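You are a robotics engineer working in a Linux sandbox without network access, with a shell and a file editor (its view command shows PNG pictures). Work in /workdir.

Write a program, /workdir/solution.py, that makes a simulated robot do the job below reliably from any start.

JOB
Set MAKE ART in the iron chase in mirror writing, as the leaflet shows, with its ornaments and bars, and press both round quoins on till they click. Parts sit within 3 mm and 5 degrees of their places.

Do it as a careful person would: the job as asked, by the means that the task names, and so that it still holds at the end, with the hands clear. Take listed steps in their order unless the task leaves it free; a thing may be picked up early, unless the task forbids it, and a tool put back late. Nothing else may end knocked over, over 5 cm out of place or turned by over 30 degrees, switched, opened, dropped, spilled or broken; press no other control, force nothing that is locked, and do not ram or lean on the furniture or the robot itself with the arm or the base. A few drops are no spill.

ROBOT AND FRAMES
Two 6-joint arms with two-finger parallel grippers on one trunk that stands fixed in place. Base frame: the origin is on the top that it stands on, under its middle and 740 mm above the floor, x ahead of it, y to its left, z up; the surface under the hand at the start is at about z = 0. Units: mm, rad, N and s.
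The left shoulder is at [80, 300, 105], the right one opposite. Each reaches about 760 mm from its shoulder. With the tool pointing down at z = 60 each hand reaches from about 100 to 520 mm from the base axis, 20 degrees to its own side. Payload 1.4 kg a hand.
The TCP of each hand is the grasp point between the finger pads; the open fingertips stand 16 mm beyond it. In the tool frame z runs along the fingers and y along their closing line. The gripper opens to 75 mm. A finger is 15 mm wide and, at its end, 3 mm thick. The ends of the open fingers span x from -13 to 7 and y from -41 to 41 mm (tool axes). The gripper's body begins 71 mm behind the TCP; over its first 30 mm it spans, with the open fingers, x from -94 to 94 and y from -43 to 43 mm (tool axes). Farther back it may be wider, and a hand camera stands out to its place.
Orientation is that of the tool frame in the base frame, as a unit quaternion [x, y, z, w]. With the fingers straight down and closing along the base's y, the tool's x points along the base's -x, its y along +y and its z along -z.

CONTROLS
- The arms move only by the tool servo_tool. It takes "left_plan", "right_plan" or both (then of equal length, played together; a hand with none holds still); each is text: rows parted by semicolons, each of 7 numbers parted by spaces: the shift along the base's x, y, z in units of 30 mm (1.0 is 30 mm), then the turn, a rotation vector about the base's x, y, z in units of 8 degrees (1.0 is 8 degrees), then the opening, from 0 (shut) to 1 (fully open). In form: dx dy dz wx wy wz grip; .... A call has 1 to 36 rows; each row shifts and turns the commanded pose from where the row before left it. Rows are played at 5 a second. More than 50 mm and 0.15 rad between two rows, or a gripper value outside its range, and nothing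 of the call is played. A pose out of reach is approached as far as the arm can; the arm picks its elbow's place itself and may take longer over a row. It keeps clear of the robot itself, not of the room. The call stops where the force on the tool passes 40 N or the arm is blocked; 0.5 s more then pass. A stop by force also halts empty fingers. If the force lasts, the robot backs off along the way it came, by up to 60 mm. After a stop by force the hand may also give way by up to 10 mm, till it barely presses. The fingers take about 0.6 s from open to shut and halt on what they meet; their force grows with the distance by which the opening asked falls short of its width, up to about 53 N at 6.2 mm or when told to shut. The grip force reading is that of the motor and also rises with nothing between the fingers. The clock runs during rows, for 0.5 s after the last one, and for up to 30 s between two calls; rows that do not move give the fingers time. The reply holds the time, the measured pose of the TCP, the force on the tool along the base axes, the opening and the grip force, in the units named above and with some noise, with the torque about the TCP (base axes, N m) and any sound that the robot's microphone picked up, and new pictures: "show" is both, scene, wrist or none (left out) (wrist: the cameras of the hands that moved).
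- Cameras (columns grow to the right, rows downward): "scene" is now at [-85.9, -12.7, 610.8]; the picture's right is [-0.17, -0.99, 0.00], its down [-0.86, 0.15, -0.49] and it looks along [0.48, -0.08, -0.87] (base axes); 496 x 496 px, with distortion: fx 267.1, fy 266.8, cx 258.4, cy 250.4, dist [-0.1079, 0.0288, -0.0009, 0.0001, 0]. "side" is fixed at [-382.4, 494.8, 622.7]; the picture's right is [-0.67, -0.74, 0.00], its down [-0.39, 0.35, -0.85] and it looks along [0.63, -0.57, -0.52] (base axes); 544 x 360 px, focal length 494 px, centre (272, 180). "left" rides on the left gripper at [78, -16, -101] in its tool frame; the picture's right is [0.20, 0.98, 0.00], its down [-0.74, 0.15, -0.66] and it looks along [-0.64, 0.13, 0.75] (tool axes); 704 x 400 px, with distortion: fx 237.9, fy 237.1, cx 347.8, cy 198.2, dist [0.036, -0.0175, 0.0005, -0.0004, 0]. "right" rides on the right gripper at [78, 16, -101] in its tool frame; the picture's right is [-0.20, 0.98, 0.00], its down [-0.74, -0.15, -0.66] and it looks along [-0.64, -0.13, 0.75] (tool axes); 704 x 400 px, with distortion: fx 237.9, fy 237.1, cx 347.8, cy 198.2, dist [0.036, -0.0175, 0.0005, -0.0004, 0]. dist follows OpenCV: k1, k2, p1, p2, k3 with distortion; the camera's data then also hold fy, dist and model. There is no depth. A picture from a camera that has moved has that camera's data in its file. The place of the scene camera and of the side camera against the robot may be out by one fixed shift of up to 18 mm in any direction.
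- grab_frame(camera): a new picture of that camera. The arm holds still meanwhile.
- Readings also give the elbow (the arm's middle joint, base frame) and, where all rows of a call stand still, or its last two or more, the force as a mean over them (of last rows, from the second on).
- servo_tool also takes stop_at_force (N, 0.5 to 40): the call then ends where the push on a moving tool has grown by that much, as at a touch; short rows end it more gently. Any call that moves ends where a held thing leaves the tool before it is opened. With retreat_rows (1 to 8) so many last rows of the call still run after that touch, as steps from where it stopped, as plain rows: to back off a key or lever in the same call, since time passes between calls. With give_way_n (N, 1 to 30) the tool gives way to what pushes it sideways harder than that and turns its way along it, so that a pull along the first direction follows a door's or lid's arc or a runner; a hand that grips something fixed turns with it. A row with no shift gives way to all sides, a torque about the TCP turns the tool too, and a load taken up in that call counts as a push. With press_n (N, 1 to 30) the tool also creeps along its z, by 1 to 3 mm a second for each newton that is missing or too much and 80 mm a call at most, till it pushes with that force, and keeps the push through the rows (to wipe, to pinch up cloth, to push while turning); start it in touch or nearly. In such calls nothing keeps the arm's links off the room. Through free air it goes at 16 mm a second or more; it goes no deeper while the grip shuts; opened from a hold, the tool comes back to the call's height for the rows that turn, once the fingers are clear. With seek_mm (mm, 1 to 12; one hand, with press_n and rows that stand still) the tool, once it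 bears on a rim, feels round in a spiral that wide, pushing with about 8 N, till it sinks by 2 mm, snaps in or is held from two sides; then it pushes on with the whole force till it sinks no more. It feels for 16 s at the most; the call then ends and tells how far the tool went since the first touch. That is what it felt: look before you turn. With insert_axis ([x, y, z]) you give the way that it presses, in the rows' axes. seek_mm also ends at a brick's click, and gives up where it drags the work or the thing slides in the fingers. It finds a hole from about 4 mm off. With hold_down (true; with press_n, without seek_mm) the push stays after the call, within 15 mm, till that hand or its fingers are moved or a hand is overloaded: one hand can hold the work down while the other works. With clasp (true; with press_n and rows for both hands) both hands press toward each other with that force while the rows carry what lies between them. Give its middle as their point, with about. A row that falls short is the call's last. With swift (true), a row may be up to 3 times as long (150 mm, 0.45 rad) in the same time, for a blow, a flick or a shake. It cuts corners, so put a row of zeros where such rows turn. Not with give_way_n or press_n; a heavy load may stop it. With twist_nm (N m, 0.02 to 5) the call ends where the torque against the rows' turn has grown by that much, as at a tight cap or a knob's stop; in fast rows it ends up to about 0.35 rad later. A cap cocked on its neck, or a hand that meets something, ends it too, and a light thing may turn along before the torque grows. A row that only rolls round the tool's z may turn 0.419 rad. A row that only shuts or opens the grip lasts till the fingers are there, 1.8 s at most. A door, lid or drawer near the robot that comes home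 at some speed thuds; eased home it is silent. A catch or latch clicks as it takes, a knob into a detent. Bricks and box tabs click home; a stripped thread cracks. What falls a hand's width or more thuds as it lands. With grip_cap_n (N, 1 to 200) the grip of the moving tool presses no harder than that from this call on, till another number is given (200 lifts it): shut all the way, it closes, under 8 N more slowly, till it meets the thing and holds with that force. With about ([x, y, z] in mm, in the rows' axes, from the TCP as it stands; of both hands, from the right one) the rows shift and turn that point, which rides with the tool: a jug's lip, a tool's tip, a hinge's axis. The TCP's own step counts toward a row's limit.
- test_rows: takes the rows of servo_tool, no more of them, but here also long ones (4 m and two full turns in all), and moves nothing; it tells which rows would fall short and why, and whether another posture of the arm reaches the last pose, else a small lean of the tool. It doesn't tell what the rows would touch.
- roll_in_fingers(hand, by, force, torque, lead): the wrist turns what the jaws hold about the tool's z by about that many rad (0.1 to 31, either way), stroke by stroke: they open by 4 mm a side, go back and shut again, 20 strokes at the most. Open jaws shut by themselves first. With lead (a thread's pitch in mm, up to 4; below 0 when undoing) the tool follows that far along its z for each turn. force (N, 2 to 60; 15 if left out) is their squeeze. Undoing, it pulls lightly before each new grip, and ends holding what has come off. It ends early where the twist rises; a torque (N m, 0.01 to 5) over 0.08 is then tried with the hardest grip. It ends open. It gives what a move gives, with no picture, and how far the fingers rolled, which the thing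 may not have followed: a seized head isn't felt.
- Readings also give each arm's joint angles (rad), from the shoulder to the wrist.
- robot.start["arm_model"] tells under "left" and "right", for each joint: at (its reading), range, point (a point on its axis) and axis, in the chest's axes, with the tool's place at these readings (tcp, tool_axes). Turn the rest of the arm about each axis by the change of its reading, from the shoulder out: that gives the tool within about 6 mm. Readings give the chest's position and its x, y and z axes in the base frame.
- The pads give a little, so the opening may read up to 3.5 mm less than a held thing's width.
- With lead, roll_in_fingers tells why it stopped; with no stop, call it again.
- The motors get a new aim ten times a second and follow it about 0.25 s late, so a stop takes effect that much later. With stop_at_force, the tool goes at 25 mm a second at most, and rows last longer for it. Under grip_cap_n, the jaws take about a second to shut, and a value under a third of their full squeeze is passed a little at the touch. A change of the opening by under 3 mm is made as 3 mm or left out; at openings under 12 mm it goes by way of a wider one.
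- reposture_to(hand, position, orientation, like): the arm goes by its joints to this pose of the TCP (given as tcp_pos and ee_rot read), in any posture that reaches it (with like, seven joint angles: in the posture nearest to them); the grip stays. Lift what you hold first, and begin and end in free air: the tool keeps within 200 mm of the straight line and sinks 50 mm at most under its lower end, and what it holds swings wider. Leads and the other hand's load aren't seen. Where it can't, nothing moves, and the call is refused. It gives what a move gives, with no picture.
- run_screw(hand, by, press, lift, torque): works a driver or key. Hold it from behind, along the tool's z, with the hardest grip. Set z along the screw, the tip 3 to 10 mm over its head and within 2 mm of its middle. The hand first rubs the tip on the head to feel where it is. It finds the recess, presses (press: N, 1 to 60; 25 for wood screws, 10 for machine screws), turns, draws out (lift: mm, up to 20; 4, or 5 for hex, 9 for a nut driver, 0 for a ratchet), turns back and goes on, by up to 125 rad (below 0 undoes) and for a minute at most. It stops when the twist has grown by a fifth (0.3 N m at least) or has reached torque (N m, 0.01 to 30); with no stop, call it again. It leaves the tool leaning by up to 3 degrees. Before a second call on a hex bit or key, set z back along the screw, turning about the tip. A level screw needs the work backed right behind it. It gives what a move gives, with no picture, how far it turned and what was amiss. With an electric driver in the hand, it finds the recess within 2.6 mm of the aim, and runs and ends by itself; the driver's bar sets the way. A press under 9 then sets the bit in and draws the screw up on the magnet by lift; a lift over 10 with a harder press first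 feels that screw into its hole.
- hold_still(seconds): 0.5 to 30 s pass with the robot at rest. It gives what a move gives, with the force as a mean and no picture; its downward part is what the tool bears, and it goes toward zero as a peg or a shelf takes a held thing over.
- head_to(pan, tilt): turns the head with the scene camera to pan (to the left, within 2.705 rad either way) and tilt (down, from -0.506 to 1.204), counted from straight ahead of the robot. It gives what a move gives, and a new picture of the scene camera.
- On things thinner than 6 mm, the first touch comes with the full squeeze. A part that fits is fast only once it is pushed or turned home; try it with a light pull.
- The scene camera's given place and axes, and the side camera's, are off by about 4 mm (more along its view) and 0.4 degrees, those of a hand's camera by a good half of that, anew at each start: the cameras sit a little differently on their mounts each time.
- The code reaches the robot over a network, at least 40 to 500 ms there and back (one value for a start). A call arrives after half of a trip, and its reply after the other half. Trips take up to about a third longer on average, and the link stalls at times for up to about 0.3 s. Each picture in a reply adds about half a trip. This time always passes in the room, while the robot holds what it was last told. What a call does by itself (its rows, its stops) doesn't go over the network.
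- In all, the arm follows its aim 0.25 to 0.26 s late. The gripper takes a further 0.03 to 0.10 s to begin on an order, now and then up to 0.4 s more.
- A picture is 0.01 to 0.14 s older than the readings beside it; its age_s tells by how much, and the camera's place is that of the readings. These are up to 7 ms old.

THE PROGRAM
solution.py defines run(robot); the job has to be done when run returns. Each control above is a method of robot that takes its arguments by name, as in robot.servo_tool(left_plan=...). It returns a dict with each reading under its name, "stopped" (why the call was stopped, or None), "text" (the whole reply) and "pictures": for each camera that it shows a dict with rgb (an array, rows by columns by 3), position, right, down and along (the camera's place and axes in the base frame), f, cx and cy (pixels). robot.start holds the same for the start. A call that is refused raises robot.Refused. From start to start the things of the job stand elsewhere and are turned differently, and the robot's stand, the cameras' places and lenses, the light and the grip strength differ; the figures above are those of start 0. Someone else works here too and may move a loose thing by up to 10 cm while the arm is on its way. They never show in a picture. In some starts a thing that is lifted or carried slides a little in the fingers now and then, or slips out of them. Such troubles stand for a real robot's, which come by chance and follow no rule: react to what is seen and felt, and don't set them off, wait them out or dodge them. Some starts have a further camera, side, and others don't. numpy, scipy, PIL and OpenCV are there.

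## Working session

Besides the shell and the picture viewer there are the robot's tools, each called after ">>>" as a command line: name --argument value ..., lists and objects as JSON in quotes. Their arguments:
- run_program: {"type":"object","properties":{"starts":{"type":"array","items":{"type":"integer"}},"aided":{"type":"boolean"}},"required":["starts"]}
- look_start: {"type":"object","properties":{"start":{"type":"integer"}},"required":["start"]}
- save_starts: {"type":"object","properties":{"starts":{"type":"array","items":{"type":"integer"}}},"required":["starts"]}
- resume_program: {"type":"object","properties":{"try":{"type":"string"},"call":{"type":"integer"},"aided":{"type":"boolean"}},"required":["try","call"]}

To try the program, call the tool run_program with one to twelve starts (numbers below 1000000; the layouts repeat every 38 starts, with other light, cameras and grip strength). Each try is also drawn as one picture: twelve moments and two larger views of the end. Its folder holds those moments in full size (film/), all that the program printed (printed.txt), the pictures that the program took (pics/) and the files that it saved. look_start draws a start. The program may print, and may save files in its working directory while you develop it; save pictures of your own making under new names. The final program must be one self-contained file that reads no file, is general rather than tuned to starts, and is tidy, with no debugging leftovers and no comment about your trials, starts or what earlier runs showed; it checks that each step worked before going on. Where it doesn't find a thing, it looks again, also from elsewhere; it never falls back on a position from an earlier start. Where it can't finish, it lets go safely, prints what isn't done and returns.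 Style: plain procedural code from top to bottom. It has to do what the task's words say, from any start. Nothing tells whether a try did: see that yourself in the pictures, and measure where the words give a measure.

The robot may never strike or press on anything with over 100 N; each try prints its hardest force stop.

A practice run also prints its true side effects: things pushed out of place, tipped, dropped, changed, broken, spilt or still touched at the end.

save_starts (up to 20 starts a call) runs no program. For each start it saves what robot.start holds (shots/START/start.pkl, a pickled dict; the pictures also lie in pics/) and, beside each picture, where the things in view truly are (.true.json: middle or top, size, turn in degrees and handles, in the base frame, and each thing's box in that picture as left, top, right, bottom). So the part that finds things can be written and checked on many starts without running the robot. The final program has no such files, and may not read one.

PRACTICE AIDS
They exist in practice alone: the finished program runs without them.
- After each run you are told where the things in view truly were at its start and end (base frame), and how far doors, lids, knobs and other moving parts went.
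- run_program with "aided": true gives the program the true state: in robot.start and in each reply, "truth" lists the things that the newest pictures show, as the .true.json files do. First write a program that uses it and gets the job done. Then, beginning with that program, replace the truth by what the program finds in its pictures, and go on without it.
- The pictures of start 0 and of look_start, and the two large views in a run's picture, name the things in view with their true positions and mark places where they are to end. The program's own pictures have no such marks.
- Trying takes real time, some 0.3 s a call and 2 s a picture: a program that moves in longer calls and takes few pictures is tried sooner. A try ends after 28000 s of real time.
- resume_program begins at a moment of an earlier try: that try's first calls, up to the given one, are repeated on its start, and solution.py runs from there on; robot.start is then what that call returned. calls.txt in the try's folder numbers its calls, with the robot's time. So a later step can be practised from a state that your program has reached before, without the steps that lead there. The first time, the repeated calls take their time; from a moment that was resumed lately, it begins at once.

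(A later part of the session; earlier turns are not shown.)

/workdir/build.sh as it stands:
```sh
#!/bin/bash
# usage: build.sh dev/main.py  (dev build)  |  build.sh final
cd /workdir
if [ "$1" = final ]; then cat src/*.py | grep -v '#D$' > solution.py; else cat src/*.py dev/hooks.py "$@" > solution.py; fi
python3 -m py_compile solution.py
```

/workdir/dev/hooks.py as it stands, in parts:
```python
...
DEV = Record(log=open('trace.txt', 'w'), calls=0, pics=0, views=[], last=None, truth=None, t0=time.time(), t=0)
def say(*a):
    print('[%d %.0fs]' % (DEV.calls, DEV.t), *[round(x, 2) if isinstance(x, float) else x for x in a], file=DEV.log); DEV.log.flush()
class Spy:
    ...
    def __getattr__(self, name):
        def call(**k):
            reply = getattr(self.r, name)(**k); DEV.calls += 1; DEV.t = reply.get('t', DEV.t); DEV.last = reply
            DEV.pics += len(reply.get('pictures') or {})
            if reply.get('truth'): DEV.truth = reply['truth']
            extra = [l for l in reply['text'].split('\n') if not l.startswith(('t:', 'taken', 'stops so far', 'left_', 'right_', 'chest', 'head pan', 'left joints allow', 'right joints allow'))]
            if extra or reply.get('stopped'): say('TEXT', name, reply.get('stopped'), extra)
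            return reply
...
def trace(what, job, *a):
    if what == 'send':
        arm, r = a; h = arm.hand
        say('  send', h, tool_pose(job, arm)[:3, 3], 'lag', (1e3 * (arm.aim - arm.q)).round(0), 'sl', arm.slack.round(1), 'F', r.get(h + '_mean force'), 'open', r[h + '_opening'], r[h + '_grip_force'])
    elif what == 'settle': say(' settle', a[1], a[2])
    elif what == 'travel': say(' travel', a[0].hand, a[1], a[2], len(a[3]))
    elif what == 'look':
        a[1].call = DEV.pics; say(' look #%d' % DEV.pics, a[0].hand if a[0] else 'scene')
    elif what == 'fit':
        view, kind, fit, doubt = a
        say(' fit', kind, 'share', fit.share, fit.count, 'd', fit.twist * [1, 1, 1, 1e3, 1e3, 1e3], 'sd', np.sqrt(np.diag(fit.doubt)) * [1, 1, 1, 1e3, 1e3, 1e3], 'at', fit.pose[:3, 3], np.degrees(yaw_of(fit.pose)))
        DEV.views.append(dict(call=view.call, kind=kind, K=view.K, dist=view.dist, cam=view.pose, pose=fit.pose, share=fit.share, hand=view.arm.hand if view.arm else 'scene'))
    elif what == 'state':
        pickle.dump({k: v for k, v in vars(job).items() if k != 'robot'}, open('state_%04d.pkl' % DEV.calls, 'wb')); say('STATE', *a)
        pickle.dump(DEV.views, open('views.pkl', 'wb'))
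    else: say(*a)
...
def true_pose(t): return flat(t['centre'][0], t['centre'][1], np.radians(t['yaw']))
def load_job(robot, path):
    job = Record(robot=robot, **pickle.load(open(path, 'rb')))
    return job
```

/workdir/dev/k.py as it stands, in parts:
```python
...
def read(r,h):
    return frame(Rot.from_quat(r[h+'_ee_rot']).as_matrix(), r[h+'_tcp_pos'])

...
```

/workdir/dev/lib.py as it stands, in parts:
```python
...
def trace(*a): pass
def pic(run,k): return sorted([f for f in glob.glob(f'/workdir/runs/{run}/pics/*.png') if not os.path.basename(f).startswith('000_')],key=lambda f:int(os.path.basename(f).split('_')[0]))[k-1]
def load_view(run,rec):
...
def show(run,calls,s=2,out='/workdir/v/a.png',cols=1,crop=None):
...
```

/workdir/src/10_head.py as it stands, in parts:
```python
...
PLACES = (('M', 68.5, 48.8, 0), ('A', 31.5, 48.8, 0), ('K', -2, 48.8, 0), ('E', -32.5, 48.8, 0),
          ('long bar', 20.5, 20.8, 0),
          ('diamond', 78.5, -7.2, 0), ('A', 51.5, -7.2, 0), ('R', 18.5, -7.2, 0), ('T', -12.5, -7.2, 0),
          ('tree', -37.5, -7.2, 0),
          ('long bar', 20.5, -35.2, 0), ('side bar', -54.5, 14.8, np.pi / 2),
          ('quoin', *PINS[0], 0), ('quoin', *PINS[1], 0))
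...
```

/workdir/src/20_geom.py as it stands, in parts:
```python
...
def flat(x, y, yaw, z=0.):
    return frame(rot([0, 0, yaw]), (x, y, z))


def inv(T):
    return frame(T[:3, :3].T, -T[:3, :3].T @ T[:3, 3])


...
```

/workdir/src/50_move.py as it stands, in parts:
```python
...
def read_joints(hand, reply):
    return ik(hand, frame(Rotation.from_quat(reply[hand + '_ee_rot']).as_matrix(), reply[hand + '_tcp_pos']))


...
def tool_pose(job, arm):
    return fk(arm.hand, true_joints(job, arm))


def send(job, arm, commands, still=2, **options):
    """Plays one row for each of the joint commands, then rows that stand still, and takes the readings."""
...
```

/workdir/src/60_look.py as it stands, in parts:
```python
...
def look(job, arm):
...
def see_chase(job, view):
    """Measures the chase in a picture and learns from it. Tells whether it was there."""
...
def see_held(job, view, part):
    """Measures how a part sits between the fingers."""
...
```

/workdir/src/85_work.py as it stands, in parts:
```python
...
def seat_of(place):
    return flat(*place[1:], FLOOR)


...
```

```bash
cd /workdir && python3 - <<'E'
exec(open('dev/lib.py').read())
print(sorted(os.listdir('runs/011_start29/pics'))[:60])
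show('011_start29',[5,8,9,14,15,16],2,cols=2,crop=(180,80,560,330))
E
tail -n 12 runs/011_start29/calls.txt; ls runs/011_start29
```

```text
['038_right.json', '038_right.png', '042_right.json', '042_right.png', '051_right.json', '051_right.png', '054_right.json', '054_right.png', '060_right.json', '060_right.png', '066_right.json', '066_right.png', '069_right.json', '069_right.png', '071_right.json', '071_right.png', '074_right.json', '074_right.png', '081_right.json', '081_right.png', '086_right.json', '086_right.png', '098_right.json', '098_right.png', '100_right.json', '100_right.png', '106_right.json', '106_right.png', '108_right.json', '108_right.png', '111_right.json', '111_right.png', '116_right.json', '116_right.png']
81 168.0 s servo_tool
82 169.5 s servo_tool
83 170.3 s servo_tool
84 172.1 s servo_tool
85 173.0 s servo_tool
86 183.2 s servo_tool
87 184.1 s servo_tool
88 185.9 s servo_tool
89 187.8 s servo_tool
90 189.2 s servo_tool
91 191.2 s servo_tool
92 192.1 s servo_tool
calls.txt
film
film.png
pics
printed.txt
solution.py
state_0000.pkl
state_0022.pkl
state_0034.pkl
state_0057.pkl
state_0064.pkl
trace.txt
views.pkl
```

View /workdir/v/a.png

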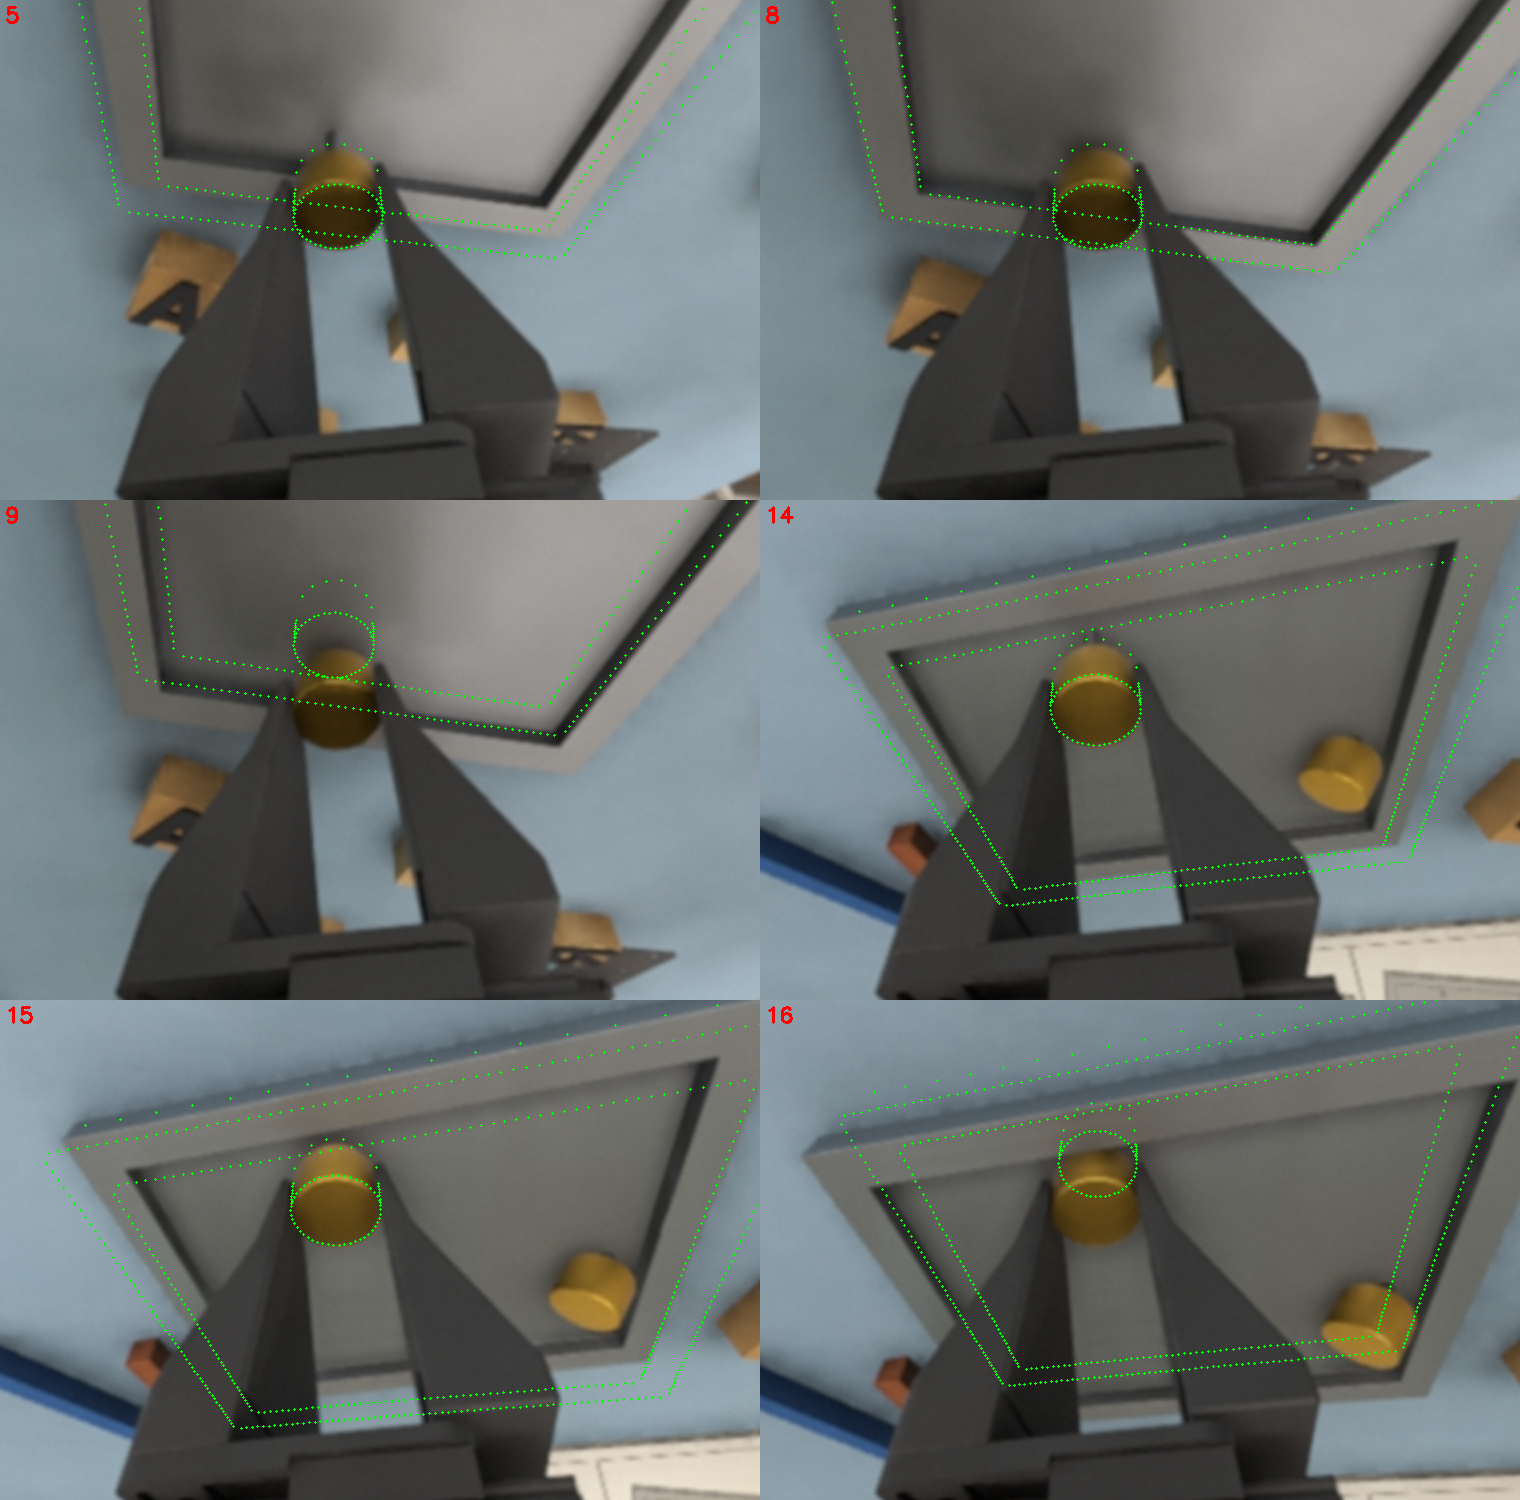

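```bash
cd /workdir && python3 - <<'E'
s=open('dev/hooks.py').read()
s=s.replace("pickle.dump(DEV.views, open('views.pkl', 'wb'))","pickle.dump(DEV.views, open('views.pkl', 'wb')); open('npics.txt', 'w').write(str(DEV.pics))")
s=s.replace("""    job = Record(robot=robot, **pickle.load(open(path, 'rb')))
""","""    job = Record(robot=robot, **pickle.load(open(path, 'rb'))); DEV.calls = int(path[-8:-4]) + more
""").replace("def load_job(robot, path):","def load_job(robot, path, more=0):")
s=s.replace("if extra or reply.get('stopped'): say('TEXT', name, reply.get('stopped'), extra)","if extra: say('TEXT', name, extra)")
open('dev/hooks.py','w').write(s)
s=open('dev/lib.py').read()
s=s.replace("key=lambda f:int(os.path.basename(f).split('_')[0]))[k-1]","key=lambda f:int(os.path.basename(f).split('_')[0]))[k-1-int(open(f'/workdir/runs/{run}/npics.txt').read())]")
open('dev/lib.py','w').write(s)
E
cat > dev/e3.py <<'E'
def run(robot):
    robot = Spy(robot)
    job = load_job(robot, '/workdir/runs/011_start29/state_0057.pkl', 30)
    arm = job.arms['right']; part = arm.load; seat = seat_of(PLACES[13])
    arm.q = read_joints('right', robot.start); arm.aim = arm.q; arm.slack = np.zeros(6)
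    def rep(s):
        view = look(job, arm); see_chase(job, view); see_held(job, view, part)
        say(s, (inv(job.chase) @ tool_pose(job, arm) @ part.in_hand)[:3, 3] - seat[:3, 3])
    rep('START')
    for n in (10, 15, 20, 25, 30):
        r = send(job, arm, [], still=20, press_n=n, insert_axis=[0, 0, -1]); say(n, list(r.keys())); rep('PRESS')
    for k in range(6):
        r = robot.servo_tool(right_plan='0 0 -0.1 0 0 0 0; 0 0 0 0 0 0 0; 0 0 0 0 0 0 0; 0 0 0 0 0 0 0'); say(r['right_tcp_pos'], r['right_wrist_force'], r.get('right_mean force'))
        if r['stopped']: break
    trace('state', job, 'end')
E
./build.sh dev/e3.py
```

```text
(no output)
```

>>> resume_program --try "011_start29" --call 87 --aided true

```text
start 29: the program ran to its end; ended at 222 s after 17 calls; force stops 2, the hardest at 41 N; side effects: quoin is still touched; picture: runs/012_start29/film.png
truly, at the start (base frame, mm): iron chase middle [305.0, -94.0, 8.0], turned -90.0 degrees; letter m block middle [79.0, -126.0, 12.0], turned -57.0 degrees; letter a block middle [372.0, 67.0, 12.0], turned 160.0 degrees; letter k block middle [129.0, -42.0, 12.0], turned -70.0 degrees; letter e block middle [153.0, 311.0, 12.0], turned -16.0 degrees; diamond ornament block middle [257.0, 78.0, 12.0], turned 173.0 degrees; letter a block middle [368.0, 184.0, 12.0], turned -75.0 degrees; letter r block middle [133.0, 168.0, 12.0], turned -86.0 degrees; letter t block middle [318.0, 325.0, 12.0], turned 75.0 degrees; tree ornament block middle [294.0, 221.0, 12.0], turned -31.0 degrees; long spacing bar middle [405.0, -225.0, 7.0], turned 5.0 degrees; long spacing bar middle [173.0, -339.0, 7.0], turned -76.0 degrees; side bar middle [362.0, -291.0, 7.0], turned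 -152.0 degrees; round quoin middle [163.0, -176.0, 10.0], turned -60.0 degrees; round quoin middle [310.0, -449.0, 10.0], turned 150.0 degrees; ink tin middle [634.0, 370.0, 28.0], turned 0.0 degrees
truly, at the end (base frame, mm): iron chase middle [305.0, -94.0, 8.0], turned -90.0 degrees; letter m block middle [79.0, -126.0, 12.0], turned -57.0 degrees; letter a block middle [372.0, 67.0, 12.0], turned 160.0 degrees; letter k block middle [129.0, -42.0, 12.0], turned -70.0 degrees; letter e block middle [153.0, 311.0, 12.0], turned -16.0 degrees; diamond ornament block middle [257.0, 78.0, 12.0], turned 173.0 degrees; letter a block middle [368.0, 184.0, 12.0], turned -75.0 degrees; letter r block middle [133.0, 168.0, 12.0], turned -86.0 degrees; letter t block middle [318.0, 325.0, 12.0], turned 75.0 degrees; tree ornament block middle [294.0, 221.0, 12.0], turned -31.0 degrees; long spacing bar middle [405.0, -225.0, 7.0], turned 5.0 degrees; long spacing bar middle [173.0, -339.0, 7.0], turned -76.0 degrees; side bar middle [362.0, -291.0, 7.0], turned -152.0 degrees; round quoin middle [322.0, -29.0, 19.0], turned -104.0 degrees; round quoin middle [249.0, -114.0, 15.0], turned -83.0 degrees; leaflet middle [596.0, -101.0, 133.0], turned -91.0 degrees
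```

```bash
cd /workdir && cut -c1-260 runs/012_start29/trace.txt | grep -v " fit \| look "
```

```text
[88 184s]   send right [ 246.09 -111.01   30.17] lag [0. 0. 0. 0. 0. 0.] sl [0. 0. 0. 0. 0. 0.] F [-0.06, -0.32, 0.58] open 24.7 54.0
[88 184s] START [0.26 0.88 0.83]
[89 189s]   send right [ 246.12 -110.62   29.74] lag [ 1. -0. -2.  3. -2.  1.] sl [ 0.3 -0.  -0.2  0.5 -0.2  0.1] F [1.39, 0.22, 10.22] open 24.7 54.0
[89 189s] 10 ['stopped', 'text', 't', 'left_tcp_pos', 'left_ee_rot', 'left_wrist_force', 'left_mean force', 'left_ft_torque', 'left_opening', 'left_grip_force', 'left_joint angles', 'left_elbow', 'right_tcp_pos', 'right_ee_rot', 'right_wrist_force', 'right_mea
[90 190s]   send right [ 246.12 -110.62   29.74] lag [ 1. -0. -2.  3. -2.  1.] sl [ 0.3 -0.  -0.2  0.5 -0.2  0.1] F [1.29, 0.39, 11.57] open 24.7 53.8
[90 190s] PRESS [0.34 0.96 0.69]
[91 195s]   send right [ 246.3  -110.43   29.64] lag [ 1. -1. -2.  5. -2.  1.] sl [ 0.1 -0.1 -0.2  0.6 -0.2  0.2] F [1.95, 0.49, 15.57] open 24.4 53.9
[91 195s] 15 ['stopped', 'text', 't', 'left_tcp_pos', 'left_ee_rot', 'left_wrist_force', 'left_mean force', 'left_ft_torque', 'left_opening', 'left_grip_force', 'left_joint angles', 'left_elbow', 'right_tcp_pos', 'right_ee_rot', 'right_wrist_force', 'right_mea
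[92 196s]   send right [ 246.3  -110.43   29.64] lag [ 1. -1. -2.  5. -2.  1.] sl [ 0.1 -0.1 -0.2  0.6 -0.2  0.2] F [1.97, 0.55, 15.91] open 24.4 54.3
[92 196s] PRESS [0.34 1.   0.64]
[93 201s]   send right [ 246.04 -110.29   28.76] lag [ 1.  3. -8. 11. -3.  1.] sl [ 0.2  0.2 -0.8  1.5 -0.5  0.2] F [2.03, 0.2, 20.25] open 24.4 54.0
[93 201s] 20 ['stopped', 'text', 't', 'left_tcp_pos', 'left_ee_rot', 'left_wrist_force', 'left_mean force', 'left_ft_torque', 'left_opening', 'left_grip_force', 'left_joint angles', 'left_elbow', 'right_tcp_pos', 'right_ee_rot', 'right_wrist_force', 'right_mea
[94 202s]   send right [ 245.98 -110.33   28.76] lag [ 1.  3. -8. 11. -3.  1.] sl [ 0.1  0.2 -0.8  1.5 -0.5  0.2] F [1.84, 0.01, 20.57] open 24.4 54.0
[94 202s] PRESS [0.28 1.05 0.53]
[95 206s]   send right [ 245.55 -109.82   28.08] lag [  4.   6. -15.  19.  -8.  -2.] sl [ 0.8  0.5 -1.5  2.7 -1.2 -0.3] F [1.81, -0.39, 24.92] open 24.4 53.8
[95 206s] 25 ['stopped', 'text', 't', 'left_tcp_pos', 'left_ee_rot', 'left_wrist_force', 'left_mean force', 'left_ft_torque', 'left_opening', 'left_grip_force', 'left_joint angles', 'left_elbow', 'right_tcp_pos', 'right_ee_rot', 'right_wrist_force', 'right_mea
[96 207s]   send right [ 245.55 -109.82   28.08] lag [  4.   6. -15.  19.  -8.  -2.] sl [ 0.8  0.5 -1.5  2.7 -1.2 -0.3] F [1.72, -0.63, 25.71] open 24.4 53.3
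[96 207s] PRESS [0.18 1.12 0.36]
[97 212s]   send right [ 244.02 -110.49   26.15] lag [  5.   0. -22.  21. -11.  -5.] sl [ 1.2  0.  -2.2  3.  -1.7 -0.7] F [1.17, -1.73, 29.59] open 24.4 54.1
[97 212s] 30 ['stopped', 'text', 't', 'left_tcp_pos', 'left_ee_rot', 'left_wrist_force', 'left_mean force', 'left_ft_torque', 'left_opening', 'left_grip_force', 'left_joint angles', 'left_elbow', 'right_tcp_pos', 'right_ee_rot', 'right_wrist_force', 'right_mea
[98 213s]   send right [ 243.96 -110.54   26.02] lag [  5.   0. -23.  22. -11.  -5.] sl [ 1.1  0.  -2.3  3.1 -1.7 -0.7] F [1.33, -1.54, 30.27] open 24.4 54.0
[98 213s] PRESS [-0.62  0.06 -0.14]
[99 215s] [246.4, -114.2, 22.0] [2.1, -2.4, 32.9] [2.07, -2.22, 32.14]
[100 216s] [246.5, -114.2, 20.7] [1.6, -0.8, 32.0] [1.14, -2.12, 32.86]
[101 218s] [246.1, -114.0, 19.5] [0.3, -2.8, 34.1] [1.19, -3.29, 34.43]
[102 219s] [246.1, -113.9, 19.3] [1.1, -2.5, 36.5] [0.38, -3.63, 36.88]
[103 221s] [246.2, -114.0, 19.1] [0.5, -2.7, 38.4] [-0.13, -2.9, 38.32]
[104 222s] TEXT servo_tool ['stopped in row 2 (right hand): the force on the tool passed its limit at 41 N (the readings are from after the stop); the commanded pose is now the measured one']
[104 222s] [247.7, -113.0, 24.5] [-0.6, -0.3, 4.0] None
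[104 222s] STATE end
```

```bash
cd /workdir && cat > dev/e3.py <<'E'
def run(robot):
    robot = Spy(robot)
    job = load_job(robot, '/workdir/runs/011_start29/state_0057.pkl', 28)
    arm = job.arms['right']; part = arm.load; seat = seat_of(PLACES[13])
    say(arm.q - read_joints('right', robot.start))
    say(robot.start['truth'])
    def q(r): return [(t['centre'], t['yaw']) for t in r.get('truth', []) if 'quoin' in t['name'] and t['centre'][1] < -80]
    for k in range(34):
        r = robot.servo_tool(right_plan='0 0 -0.05 0 0 0 0; 0 0 0 0 0 0 0; 0 0 0 0 0 0 0; 0 0 0 0 0 0 0', show='wrist'); say(r['right_tcp_pos'], r.get('right_mean force'), q(r))
        if r['stopped'] or r['right_mean force'][2] > 34: break
    trace('state', job, 'end')
E
./build.sh dev/e3.py
```

```text
(no output)
```

>>> resume_program --try "011_start29" --call 85 --aided true

```text
start 29: the program ran to its end; ended at 225 s after 34 calls; force stops 1, the hardest at 40 N; side effects: quoin is still touched; picture: runs/013_start29/film.png
truly, at the start (base frame, mm): iron chase middle [305.0, -94.0, 8.0], turned -90.0 degrees; letter m block middle [79.0, -126.0, 12.0], turned -57.0 degrees; letter a block middle [372.0, 67.0, 12.0], turned 160.0 degrees; letter k block middle [129.0, -42.0, 12.0], turned -70.0 degrees; letter e block middle [153.0, 311.0, 12.0], turned -16.0 degrees; diamond ornament block middle [257.0, 78.0, 12.0], turned 173.0 degrees; letter a block middle [368.0, 184.0, 12.0], turned -75.0 degrees; letter r block middle [133.0, 168.0, 12.0], turned -86.0 degrees; letter t block middle [318.0, 325.0, 12.0], turned 75.0 degrees; tree ornament block middle [294.0, 221.0, 12.0], turned -31.0 degrees; long spacing bar middle [405.0, -225.0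, 7.0], turned 5.0 degrees; long spacing bar middle [173.0, -339.0, 7.0], turned -76.0 degrees; side bar middle [362.0, -291.0, 7.0], turned -152.0 degrees; round quoin middle [163.0, -176.0, 10.0], turned -60.0 degrees; round quoin middle [310.0, -449.0, 10.0], turned 150.0 degrees; ink tin middle [634.0, 370.0, 28.0], turned 0.0 degrees
truly, at the end (base frame, mm): iron chase middle [305.0, -94.0, 8.0], turned -90.0 degrees; letter m block middle [79.0, -126.0, 12.0], turned -57.0 degrees; letter a block middle [372.0, 67.0, 12.0], turned 160.0 degrees; letter k block middle [129.0, -42.0, 12.0], turned -70.0 degrees; letter e block middle [153.0, 311.0, 12.0], turned -16.0 degrees; diamond ornament block middle [257.0, 78.0, 12.0], turned 173.0 degrees; letter a block middle [368.0, 184.0, 12.0], turned -75.0 degrees; letter r block middle [133.0, 168.0, 12.0], turned -86.0 degrees; letter t block middle [318.0, 325.0, 12.0], turned 75.0 degrees; tree ornament block middle [294.0, 221.0, 12.0], turned -31.0 degrees; long spacing bar middle [405.0, -225.0, 7.0], turned 5.0 degrees; long spacing bar middle [173.0, -339.0, 7.0], turned -76.0 degrees; side bar middle [362.0, -291.0, 7.0], turned -152.0 degrees; round quoin middle [322.0, -29.0, 19.0], turned -104.0 degrees; round quoin middle [249.0, -114.0, 15.0], turned -90.0 degrees; leaflet middle [596.0, -101.0, 133.0], turned -91.0 degrees
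```

```bash
cd /workdir && cut -c1-900 runs/013_start29/trace.txt | grep -v " fit \| look "
```

```text
[85 0s] [ 0. -0.  0. -0. -0. -0.]
[85 0s] [{'name': 'iron chase', 'centre': [305.0, -94.0, 8.0], 'size': [205.0, 168.0, 15.0], 'yaw': -90.0, 'tilt': 0, 'foot_top_z': [0.0, 15.0]}, {'name': 'letter m block', 'centre': [79.0, -126.0, 12.0], 'size': [40.0, 42.0, 23.0], 'yaw': -57.0, 'tilt': 0, 'foot_top_z': [0.0, 23.0]}, {'name': 'letter a block', 'centre': [372.0, 67.0, 12.0], 'size': [34.0, 42.0, 23.0], 'yaw': 160.0, 'tilt': 0, 'foot_top_z': [0.0, 23.0]}, {'name': 'letter k block', 'centre': [129.0, -42.0, 12.0], 'size': [33.0, 42.0, 23.0], 'yaw': -70.0, 'tilt': 0, 'foot_top_z': [0.0, 23.0]}, {'name': 'letter e block', 'centre': [153.0, 311.0, 12.0], 'size': [28.0, 42.0, 23.0], 'yaw': -16.0, 'tilt': 0, 'foot_top_z': [0.0, 23.0]}, {'name': 'diamond ornament block', 'centre': [257.0, 78.0, 12.0], 'size': [20.0, 42.0, 23.0], 'yaw': 173.0, 'tilt': 0, 'foot_top_z': [0.0, 23.0]}, {'name': 'letter a block', 'centre': [368.0, 184
[86 175s] [245.6, -113.9, 39.3] [-0.61, -1.82, -0.02] [([246.0, -116.0, 26.0], -90.0)]
[87 176s] [245.6, -113.8, 38.9] [-0.26, -1.04, 0.17] [([246.0, -116.0, 26.0], -90.0)]
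[88 178s] [246.0, -113.4, 38.1] [-0.17, -0.85, 0.56] [([247.0, -115.0, 25.0], -90.0)]
[89 179s] [246.4, -113.0, 36.9] [1.01, -0.45, 1.12] [([247.0, -115.0, 24.0], -90.0)]
[90 181s] [246.5, -112.6, 35.6] [0.3, -0.9, 1.22] [([247.0, -115.0, 22.0], -90.0)]
[91 182s] [247.3, -112.3, 34.2] [1.74, 0.48, 3.13] [([248.0, -114.0, 21.0], -90.0)]
[92 184s] [247.5, -112.4, 34.1] [1.62, 0.66, 4.59] [([248.0, -114.0, 21.0], -90.0)]
[93 185s] [247.2, -112.2, 34.1] [2.28, 0.03, 5.07] [([248.0, -114.0, 21.0], -90.0)]
[94 187s] [247.5, -112.4, 34.0] [1.91, 0.88, 6.59] [([248.0, -114.0, 21.0], -90.0)]
[95 188s] [247.3, -112.2, 33.9] [3.31, 1.42, 8.74] [([248.0, -114.0, 21.0], -90.0)]
[96 190s] [247.3, -112.2, 33.9] [3.07, 1.17, 9.29] [([248.0, -114.0, 21.0], -90.0)]
[97 191s] [247.4, -112.3, 33.8] [2.56, 1.11, 9.85] [([248.0, -114.0, 21.0], -90.0)]
[98 193s] [247.5, -112.4, 33.7] [2.24, 1.07, 9.97] [([248.0, -114.0, 21.0], -90.0)]
[99 194s] [247.4, -112.3, 33.7] [3.26, 1.07, 12.14] [([248.0, -114.0, 21.0], -90.0)]
[100 196s] [247.6, -112.2, 33.4] [1.92, 0.22, 12.94] [([248.0, -114.0, 21.0], -90.0)]
[101 198s] [247.5, -112.1, 33.4] [2.48, 0.15, 14.03] [([248.0, -114.0, 21.0], -90.0)]
[102 199s] [247.7, -112.3, 33.3] [2.28, 0.35, 15.28] [([248.0, -114.0, 21.0], -90.0)]
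[103 200s] TEXT servo_tool ['heard: snap']
[103 200s] [247.9, -112.9, 27.2] [0.51, -0.52, 11.47] [([249.0, -114.0, 15.0], -90.0)]
[104 202s] [248.0, -112.9, 27.1] [1.92, 0.44, 12.27] [([249.0, -114.0, 15.0], -90.0)]
[105 204s] [247.8, -112.7, 27.0] [1.33, -0.6, 13.84] [([249.0, -114.0, 15.0], -90.0)]
[106 205s] [247.7, -112.6, 27.0] [1.31, -0.72, 15.12] [([249.0, -114.0, 15.0], -90.0)]
[107 207s] [247.7, -112.6, 26.9] [1.71, -0.26, 16.14] [([249.0, -114.0, 15.0], -90.0)]
[108 208s] [247.7, -112.6, 26.8] [1.64, -0.23, 17.09] [([249.0, -114.0, 15.0], -90.0)]
[109 210s] [247.8, -112.6, 26.7] [1.52, -0.17, 18.58] [([249.0, -114.0, 15.0], -90.0)]
[110 211s] [248.0, -112.9, 26.7] [1.49, 0.12, 19.55] [([249.0, -114.0, 15.0], -90.0)]
[111 213s] [248.3, -113.1, 26.5] [1.86, 0.62, 21.16] [([249.0, -114.0, 15.0], -90.0)]
[112 214s] [248.0, -112.8, 26.4] [1.58, -0.15, 21.69] [([249.0, -114.0, 15.0], -90.0)]
[113 216s] [247.8, -112.6, 26.3] [2.29, -0.42, 23.25] [([249.0, -114.0, 15.0], -90.0)]
[114 217s] [247.6, -112.6, 26.4] [2.26, -0.09, 23.86] [([249.0, -114.0, 15.0], -90.0)]
[115 219s] [247.8, -112.8, 26.3] [1.46, -0.97, 24.61] [([249.0, -114.0, 15.0], -90.0)]
[116 220s] [247.8, -112.9, 26.2] [1.58, -0.48, 25.29] [([249.0, -114.0, 15.0], -90.0)]
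[117 222s] [247.4, -112.8, 26.0] [1.61, -1.27, 26.04] [([249.0, -114.0, 15.0], -90.0)]
[118 223s] [247.2, -112.8, 25.6] [1.52, -1.71, 26.82] [([249.0, -114.0, 15.0], -90.0)]
[119 225s] [246.8, -113.2, 25.1] [1.5, -1.5, 27.66] [([249.0, -114.0, 15.0], -90.0)]
[119 225s] STATE end
```

```bash
cd /workdir && python3 - <<'E'
import pickle,numpy as np
A=pickle.load(open('allt.pkl','rb'))
print(type(A),len(A))
names=set()
for s in range(38):
    T=A[s]
    for t in T: names.add(t['name'])
print(names)
for s in range(38):
    T=A[s]
    parts=[t for t in T if any(k in t['name'] for k in('block','bar','quoin'))]
    tins=[t for t in T if 'tin' in t['name']]
    lf=[t for t in T if 'leaflet' in t['name']]
    d=[min(np.hypot(*(np.array(t['centre'][:2])-p['centre'][:2])) for p in parts) for t in tins]
    print(s,len(parts),[(int(t['centre'][0]),int(t['centre'][1])) for t in tins],np.round(d),[(t['centre'][:2],t['yaw']) for t in lf])
E
ls shots/4 shots/4/pics; cat rect.py
```

```text
<class 'dict'> 38
{'letter k block', 'diamond ornament block', 'long spacing bar', 'iron chase', 'tree ornament block', 'ink tin', 'letter m block', 'letter a block', 'leaflet', 'letter r block', 'side bar', 'letter t block', 'round quoin', 'letter e block'}
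0 14 [(634, 370)] [179.] []
1 14 [] [] []
2 14 [(699, 320)] [280.] []
3 14 [] [] [([647.0, 65.0], -91.0)]
4 14 [] [] [([484.0, -220.0], -134.0)]
5 14 [(634, 670)] [225.] []
6 14 [] [] [([642.0, -189.0], -94.0)]
7 14 [] [] [([634.0, -194.0], -88.0)]
8 14 [(684, 320)] [218.] []
9 14 [(699, 320)] [161.] []
10 14 [] [] [([625.0, -177.0], -91.0)]
11 14 [] [] [([525.0, -140.0], -129.0)]
12 14 [] [] [([644.0, -271.0], -96.0)]
13 14 [(699, 320)] [190.] []
14 14 [] [] [([654.0, -170.0], -93.0)]
15 14 [(699, 220)] [342.] []
16 14 [(699, 320)] [238.] []
17 14 [(699, 220)] [373.] []
18 14 [(699, 320)] [234.] []
19 14 [(409, 367)] [191.] []
20 14 [] [] [([432.0, -239.0], -138.0)]
21 14 [] [] []
22 14 [(699, 320)] [174.] []
23 14 [] [] [([641.0, -242.0], -94.0)]
24 14 [(684, 320)] [237.] []
25 14 [(649, 370)] [252.] []
26 14 [(699, 320)] [199.] []
27 14 [(684, 320)] [228.] []
28 14 [(699, 320)] [214.] []
29 14 [(634, 370)] [319.] []
30 14 [(699, 420)] [227.] []
31 14 [(684, 320)] [274.] []
32 14 [] [] [([511.0, -175.0], -131.0)]
33 14 [] [] [([642.0, -195.0], -93.0)]
34 14 [] [] [([657.0, 109.0], -89.0)]
35 14 [(699, 320)] [194.] []
36 14 [(684, 220)] [328.] []
37 14 [] [] [([645.0, 90.0], -95.0)]
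shots/4:
pics
start.pkl

shots/4/pics:
000_left.json
000_left.png
000_left.true.json
000_right.json
000_right.png
000_right.true.json
000_scene.json
000_scene.png
000_scene.true.json
000_side.json
000_side.png
000_side.true.json
import cv2,numpy as np,json
d='runs/004_start2/pics/'
def und(name,pts):
    j=json.load(open(d+name+'.json'))
    K=np.array([[j['f'],0,j['cx']],[0,j['fy'],j['cy']],[0,0,1]])
    return K,np.array(j['dist'])
def back(p,x0,y0): # from zoomed flipped to px
    return [x0+189-((p[0]+.5)/4.5-.5), y0+139-((p[1]+.5)/4.5-.5)]
V={'012_right':[back(p,10,250) for p in [(235,92),(772,153),(573,560),(82,487)]],
   '022_right':[back((p[0],p[1]-630),290,35) for p in [(286,795),(722,725),(777,1086),(331,1176)]],
   '018_right':[(420,185),(331,202),(318,124),(413,109)]}
S=6
out=[]
dst=np.array([[-102.5,-84],[102.5,-84],[102.5,84],[-102.5,84]])
X,Y=np.meshgrid((np.arange(220*S)+.5)/S-110,(np.arange(180*S)+.5)/S-90)
for n,c in V.items():
    K,D=und(n,c)
    u=cv2.undistortPoints(np.array(c,float).reshape(-1,1,2),K,D).reshape(-1,2)
    H=cv2.getPerspectiveTransform(dst.astype('f'),u.astype('f'))
    P=np.stack([X,Y,np.ones_like(X)],-1)@H.T
    x=P[...,0]/P[...,2];y=P[...,1]/P[...,2];r=x*x+y*y;k=1+D[0]*r+D[1]*r*r
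    im=cv2.remap(cv2.imread(d+n+'.png'),((x*k+2*D[2]*x*y+D[3]*(r+2*x*x))*K[0,0]+K[0,2]).astype('f'),((y*k+2*D[3]*x*y+D[2]*(r+2*y*y))*K[1,1]+K[1,2]).astype('f'),cv2.INTER_CUBIC)
    out.append(im)
im=((out[0].astype(float)+out[1])/2).astype(np.uint8)
for v in range(-100,101,10):
    cv2.line(im,(int((v+110)*S),0),(int((v+110)*S),20),(0,0,255)); cv2.putText(im,str(v),(int((v+110)*S)-10,32),0,.4,(0,0,255))
for v in range(-80,81,10):
    cv2.line(im,(0,int((v+90)*S)),(20,int((v+90)*S)),(0,0,255)); cv2.putText(im,str(-v),(20,int((v+90)*S)),0,.4,(0,0,255))
cv2.imwrite('v/a.png',im)
```

```bash
cd /workdir && python3 - <<'E'
import cv2,numpy as np
L=[4,11,19,20,32,12,1,21,5]
ims=[cv2.putText(cv2.imread(f'shots/{s}/pics/000_scene.png'),str(s),(5,22),0,.7,(0,0,255),2) for s in L]
cv2.imwrite('v/a.png',np.vstack([np.hstack(ims[i:i+3]) for i in range(0,9,3)]))
E
```

```text
(no output)
```

View /workdir/v/a.png

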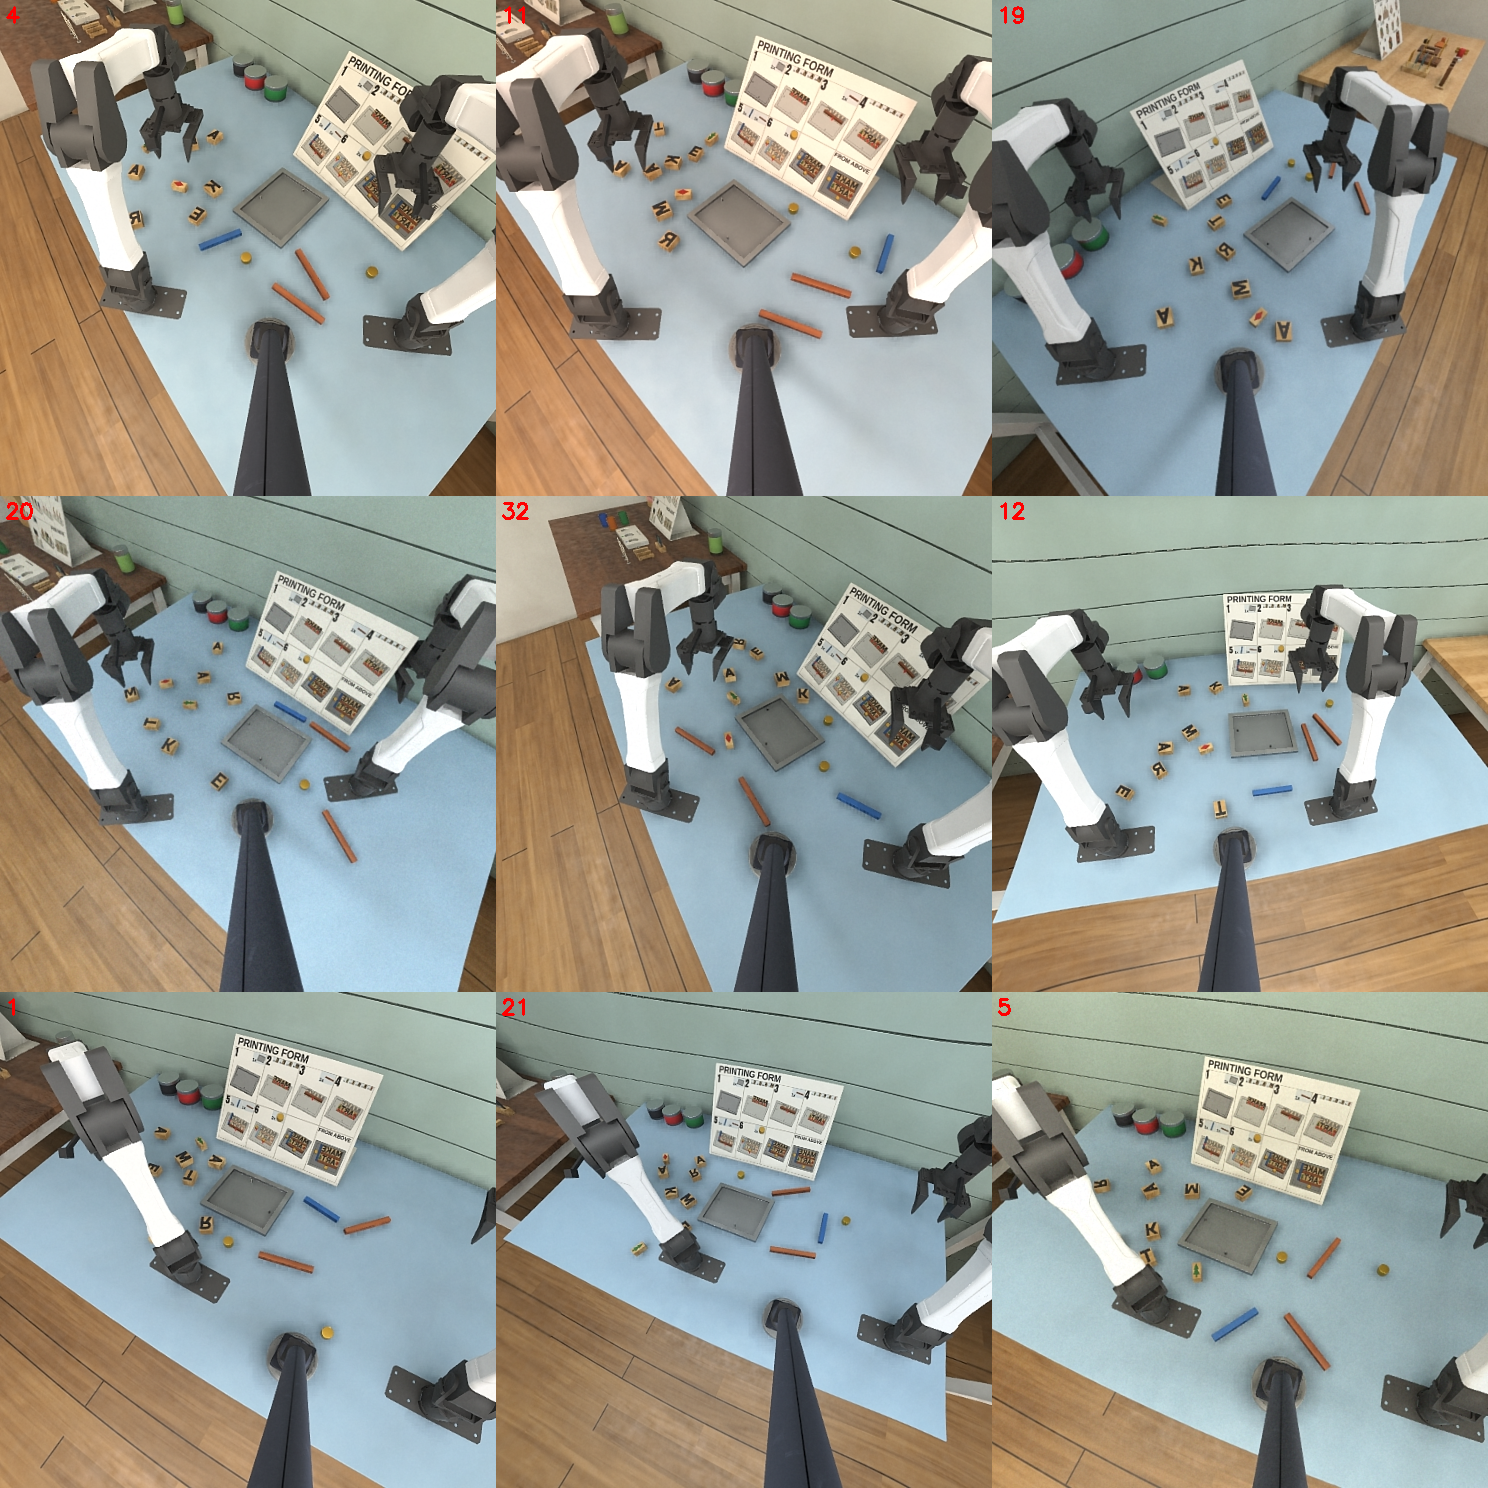

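```bash
cd /workdir && cat > dev/c1.py <<'E'
exec(open('dev/lib.py').read())
A=pickle.load(open('allt.pkl','rb'))
NAMES = {'letter %s block' % k.lower(): k for k in 'MAKERT'}
NAMES.update({'diamond ornament block': 'diamond', 'tree ornament block': 'tree', 'long spacing bar': 'long bar', 'side bar': 'side bar', 'round quoin': 'quoin'})
def true_pose(t): return flat(t['centre'][0], t['centre'][1], np.radians(t['yaw']))
E
cat > dev/c2.py <<'E'
exec(open('dev/c1.py').read())
for s in range(38):
    st=pickle.load(open(f'shots/{s}/start.pkl','rb'));out=[]
    for cam in('scene','left','right'):
        rgb=st['pictures'][cam]['rgb'].astype(np.float32)
        b=cv2.GaussianBlur(rgb,(0,0),1.5)+8
        a=np.log(b[...,0]/b[...,1]);c=np.log(b[...,2]/b[...,1])
        m=(c-a>.08)&(c>.0)&(b[...,1]>80)
        H,xe,ye=np.histogram2d(a[m],c[m],bins=40,range=[[-.6,.2],[-.2,.6]])
        i,j=np.unravel_index(cv2.GaussianBlur(H,(0,0),1).argmax(),H.shape)
        k=m&(abs(a-xe[i]-.01)<.04)&(abs(c-ye[j]-.01)<.04)
        out.append('%s %.2f %.2f %.2f G%s'%(cam[0],k.mean(),xe[i]+.01,ye[j]+.01,np.percentile(b[...,1][k],[5,50,95]).astype(int) if k.any() else ''))
    print(s,' | '.join(out))
E
python3 dev/c2.py
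```

```text
0 s 0.35 -0.15 0.05 G[136 174 215] | l 0.50 -0.11 0.03 G[129 155 178] | r 0.53 -0.17 0.07 G[144 185 202]
1 s 0.38 -0.15 0.07 G[147 184 212] | l 0.52 -0.21 0.11 G[133 177 186] | r 0.42 -0.21 0.11 G[146 167 177]
2 s 0.30 -0.15 0.09 G[154 195 214] | l 0.48 -0.15 0.09 G[137 176 187] | r 0.50 -0.15 0.09 G[158 198 213]
3 s 0.29 -0.11 0.05 G[152 186 206] | l 0.46 -0.13 0.05 G[151 183 206] | r 0.54 -0.13 0.05 G[152 174 183]
4 s 0.33 -0.09 0.01 G[162 193 229] | l 0.55 -0.13 0.03 G[130 180 213] | r 0.41 -0.13 0.03 G[128 154 172]
5 s 0.40 -0.13 0.03 G[154 187 219] | l 0.38 -0.09 0.01 G[161 197 219] | r 0.44 -0.13 0.01 G[147 161 168]
6 s 0.32 -0.11 0.01 G[155 197 229] | l 0.48 -0.13 0.03 G[156 186 200] | r 0.43 -0.15 0.05 G[180 226 237]
7 s 0.17 -0.07 0.01 G[158 193 211] | l 0.48 -0.13 0.05 G[154 199 216] | r 0.41 -0.11 0.05 G[166 209 237]
8 s 0.28 -0.15 0.11 G[125 162 192] | l 0.47 -0.15 0.09 G[120 143 160] | r 0.47 -0.19 0.11 G[140 179 198]
9 s 0.31 -0.15 0.11 G[152 194 222] | l 0.51 -0.17 0.13 G[128 160 175] | r 0.49 -0.15 0.11 G[161 200 216]
10 s 0.33 -0.15 0.05 G[146 188 225] | l 0.01 -0.07 0.01 G[146 207 231] | r 0.38 -0.09 0.03 G[133 176 184]
11 s 0.04 -0.07 0.03 G[140 178 200] | l 0.53 -0.13 0.05 G[128 179 197] | r 0.40 -0.15 0.05 G[121 159 189]
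12 s 0.25 -0.15 0.07 G[163 210 231] | l 0.51 -0.15 0.07 G[160 196 212] | r 0.49 -0.13 0.05 G[158 201 218]
13 s 0.32 -0.17 0.07 G[112 144 170] | l 0.48 -0.15 0.05 G[132 163 177] | r 0.55 -0.17 0.07 G[147 182 191]
14 s 0.30 -0.15 0.05 G[163 211 253] | l 0.42 -0.13 0.05 G[131 159 175] | r 0.46 -0.21 0.09 G[155 202 229]
15 s 0.36 -0.19 0.09 G[151 184 218] | l 0.37 -0.19 0.09 G[140 164 169] | r 0.57 -0.19 0.11 G[148 171 187]
16 s 0.26 -0.13 0.09 G[157 203 244] | l 0.51 -0.15 0.11 G[139 186 205] | r 0.53 -0.13 0.11 G[163 198 203]
17 s 0.27 -0.13 0.05 G[145 183 229] | l 0.00 -0.59 -0.19 G | r 0.57 -0.11 0.07 G[142 191 216]
18 s 0.33 -0.19 0.07 G[160 207 239] | l 0.52 -0.13 0.05 G[119 151 159] | r 0.49 -0.11 0.07 G[163 208 218]
19 s 0.31 -0.15 0.09 G[129 163 196] | l 0.32 -0.11 0.05 G[105 175 194] | r 0.49 -0.11 0.07 G[154 190 200]
20 s 0.32 -0.17 0.09 G[152 196 225] | l 0.61 -0.17 0.13 G[133 170 202] | r 0.32 -0.19 0.09 G[116 165 178]
21 s 0.25 -0.17 0.09 G[151 189 211] | l 0.55 -0.11 0.05 G[137 186 208] | r 0.42 -0.15 0.07 G[141 163 172]
22 s 0.34 -0.15 0.09 G[159 200 228] | l 0.00 0.01 0.19 G[85 88 95] | r 0.49 -0.15 0.11 G[152 189 201]
23 s 0.32 -0.17 0.09 G[146 188 225] | l 0.52 -0.13 0.07 G[157 195 215] | r 0.48 -0.13 0.07 G[146 186 197]
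24 s 0.32 -0.15 0.09 G[160 206 237] | l 0.50 -0.15 0.09 G[160 195 218] | r 0.51 -0.13 0.09 G[160 196 208]
25 s 0.00 -0.09 0.03 G[146 178 211] | l 0.00 -0.11 0.11 G[100 105 118] | r 0.42 -0.09 0.01 G[160 195 209]
26 s 0.29 -0.15 0.07 G[157 199 215] | l 0.50 -0.11 0.05 G[122 149 169] | r 0.50 -0.15 0.07 G[142 184 193]
27 s 0.32 -0.15 0.09 G[129 173 206] | l 0.47 -0.19 0.11 G[118 143 157] | r 0.54 -0.19 0.11 G[150 186 204]
28 s 0.22 -0.09 0.07 G[154 199 226] | l 0.47 -0.09 0.05 G[114 144 152] | r 0.53 -0.15 0.09 G[155 196 212]
29 s 0.37 -0.11 0.09 G[137 179 210] | l 0.46 -0.11 0.09 G[134 169 175] | r 0.46 -0.11 0.07 G[134 180 189]
30 s 0.27 -0.07 0.05 G[146 180 204] | l 0.33 -0.07 0.01 G[112 139 157] | r 0.50 -0.15 0.03 G[129 162 171]
31 s 0.34 -0.11 0.07 G[147 204 245] | l 0.46 -0.15 0.09 G[140 171 183] | r 0.42 -0.13 0.09 G[150 209 235]
32 s 0.30 -0.15 0.07 G[130 166 195] | l 0.51 -0.15 0.05 G[102 154 167] | r 0.39 -0.15 0.01 G[127 161 173]
33 s 0.21 -0.07 0.03 G[175 219 255] | l 0.50 -0.11 0.07 G[153 197 210] | r 0.45 -0.11 0.07 G[170 218 226]
34 s 0.32 -0.09 0.01 G[155 186 211] | l 0.43 -0.11 0.07 G[131 169 176] | r 0.44 -0.09 0.01 G[154 175 184]
35 s 0.26 -0.11 0.07 G[167 215 235] | l 0.47 -0.13 0.07 G[132 175 186] | r 0.52 -0.19 0.11 G[157 198 204]
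36 s 0.38 -0.15 0.03 G[154 193 238] | l 0.09 -0.07 0.01 G[125 156 168] | r 0.58 -0.13 0.05 G[161 219 249]
37 s 0.31 -0.19 0.11 G[153 189 215] | l 0.46 -0.23 0.15 G[130 171 189] | r 0.52 -0.19 0.11 G[148 175 183]
```

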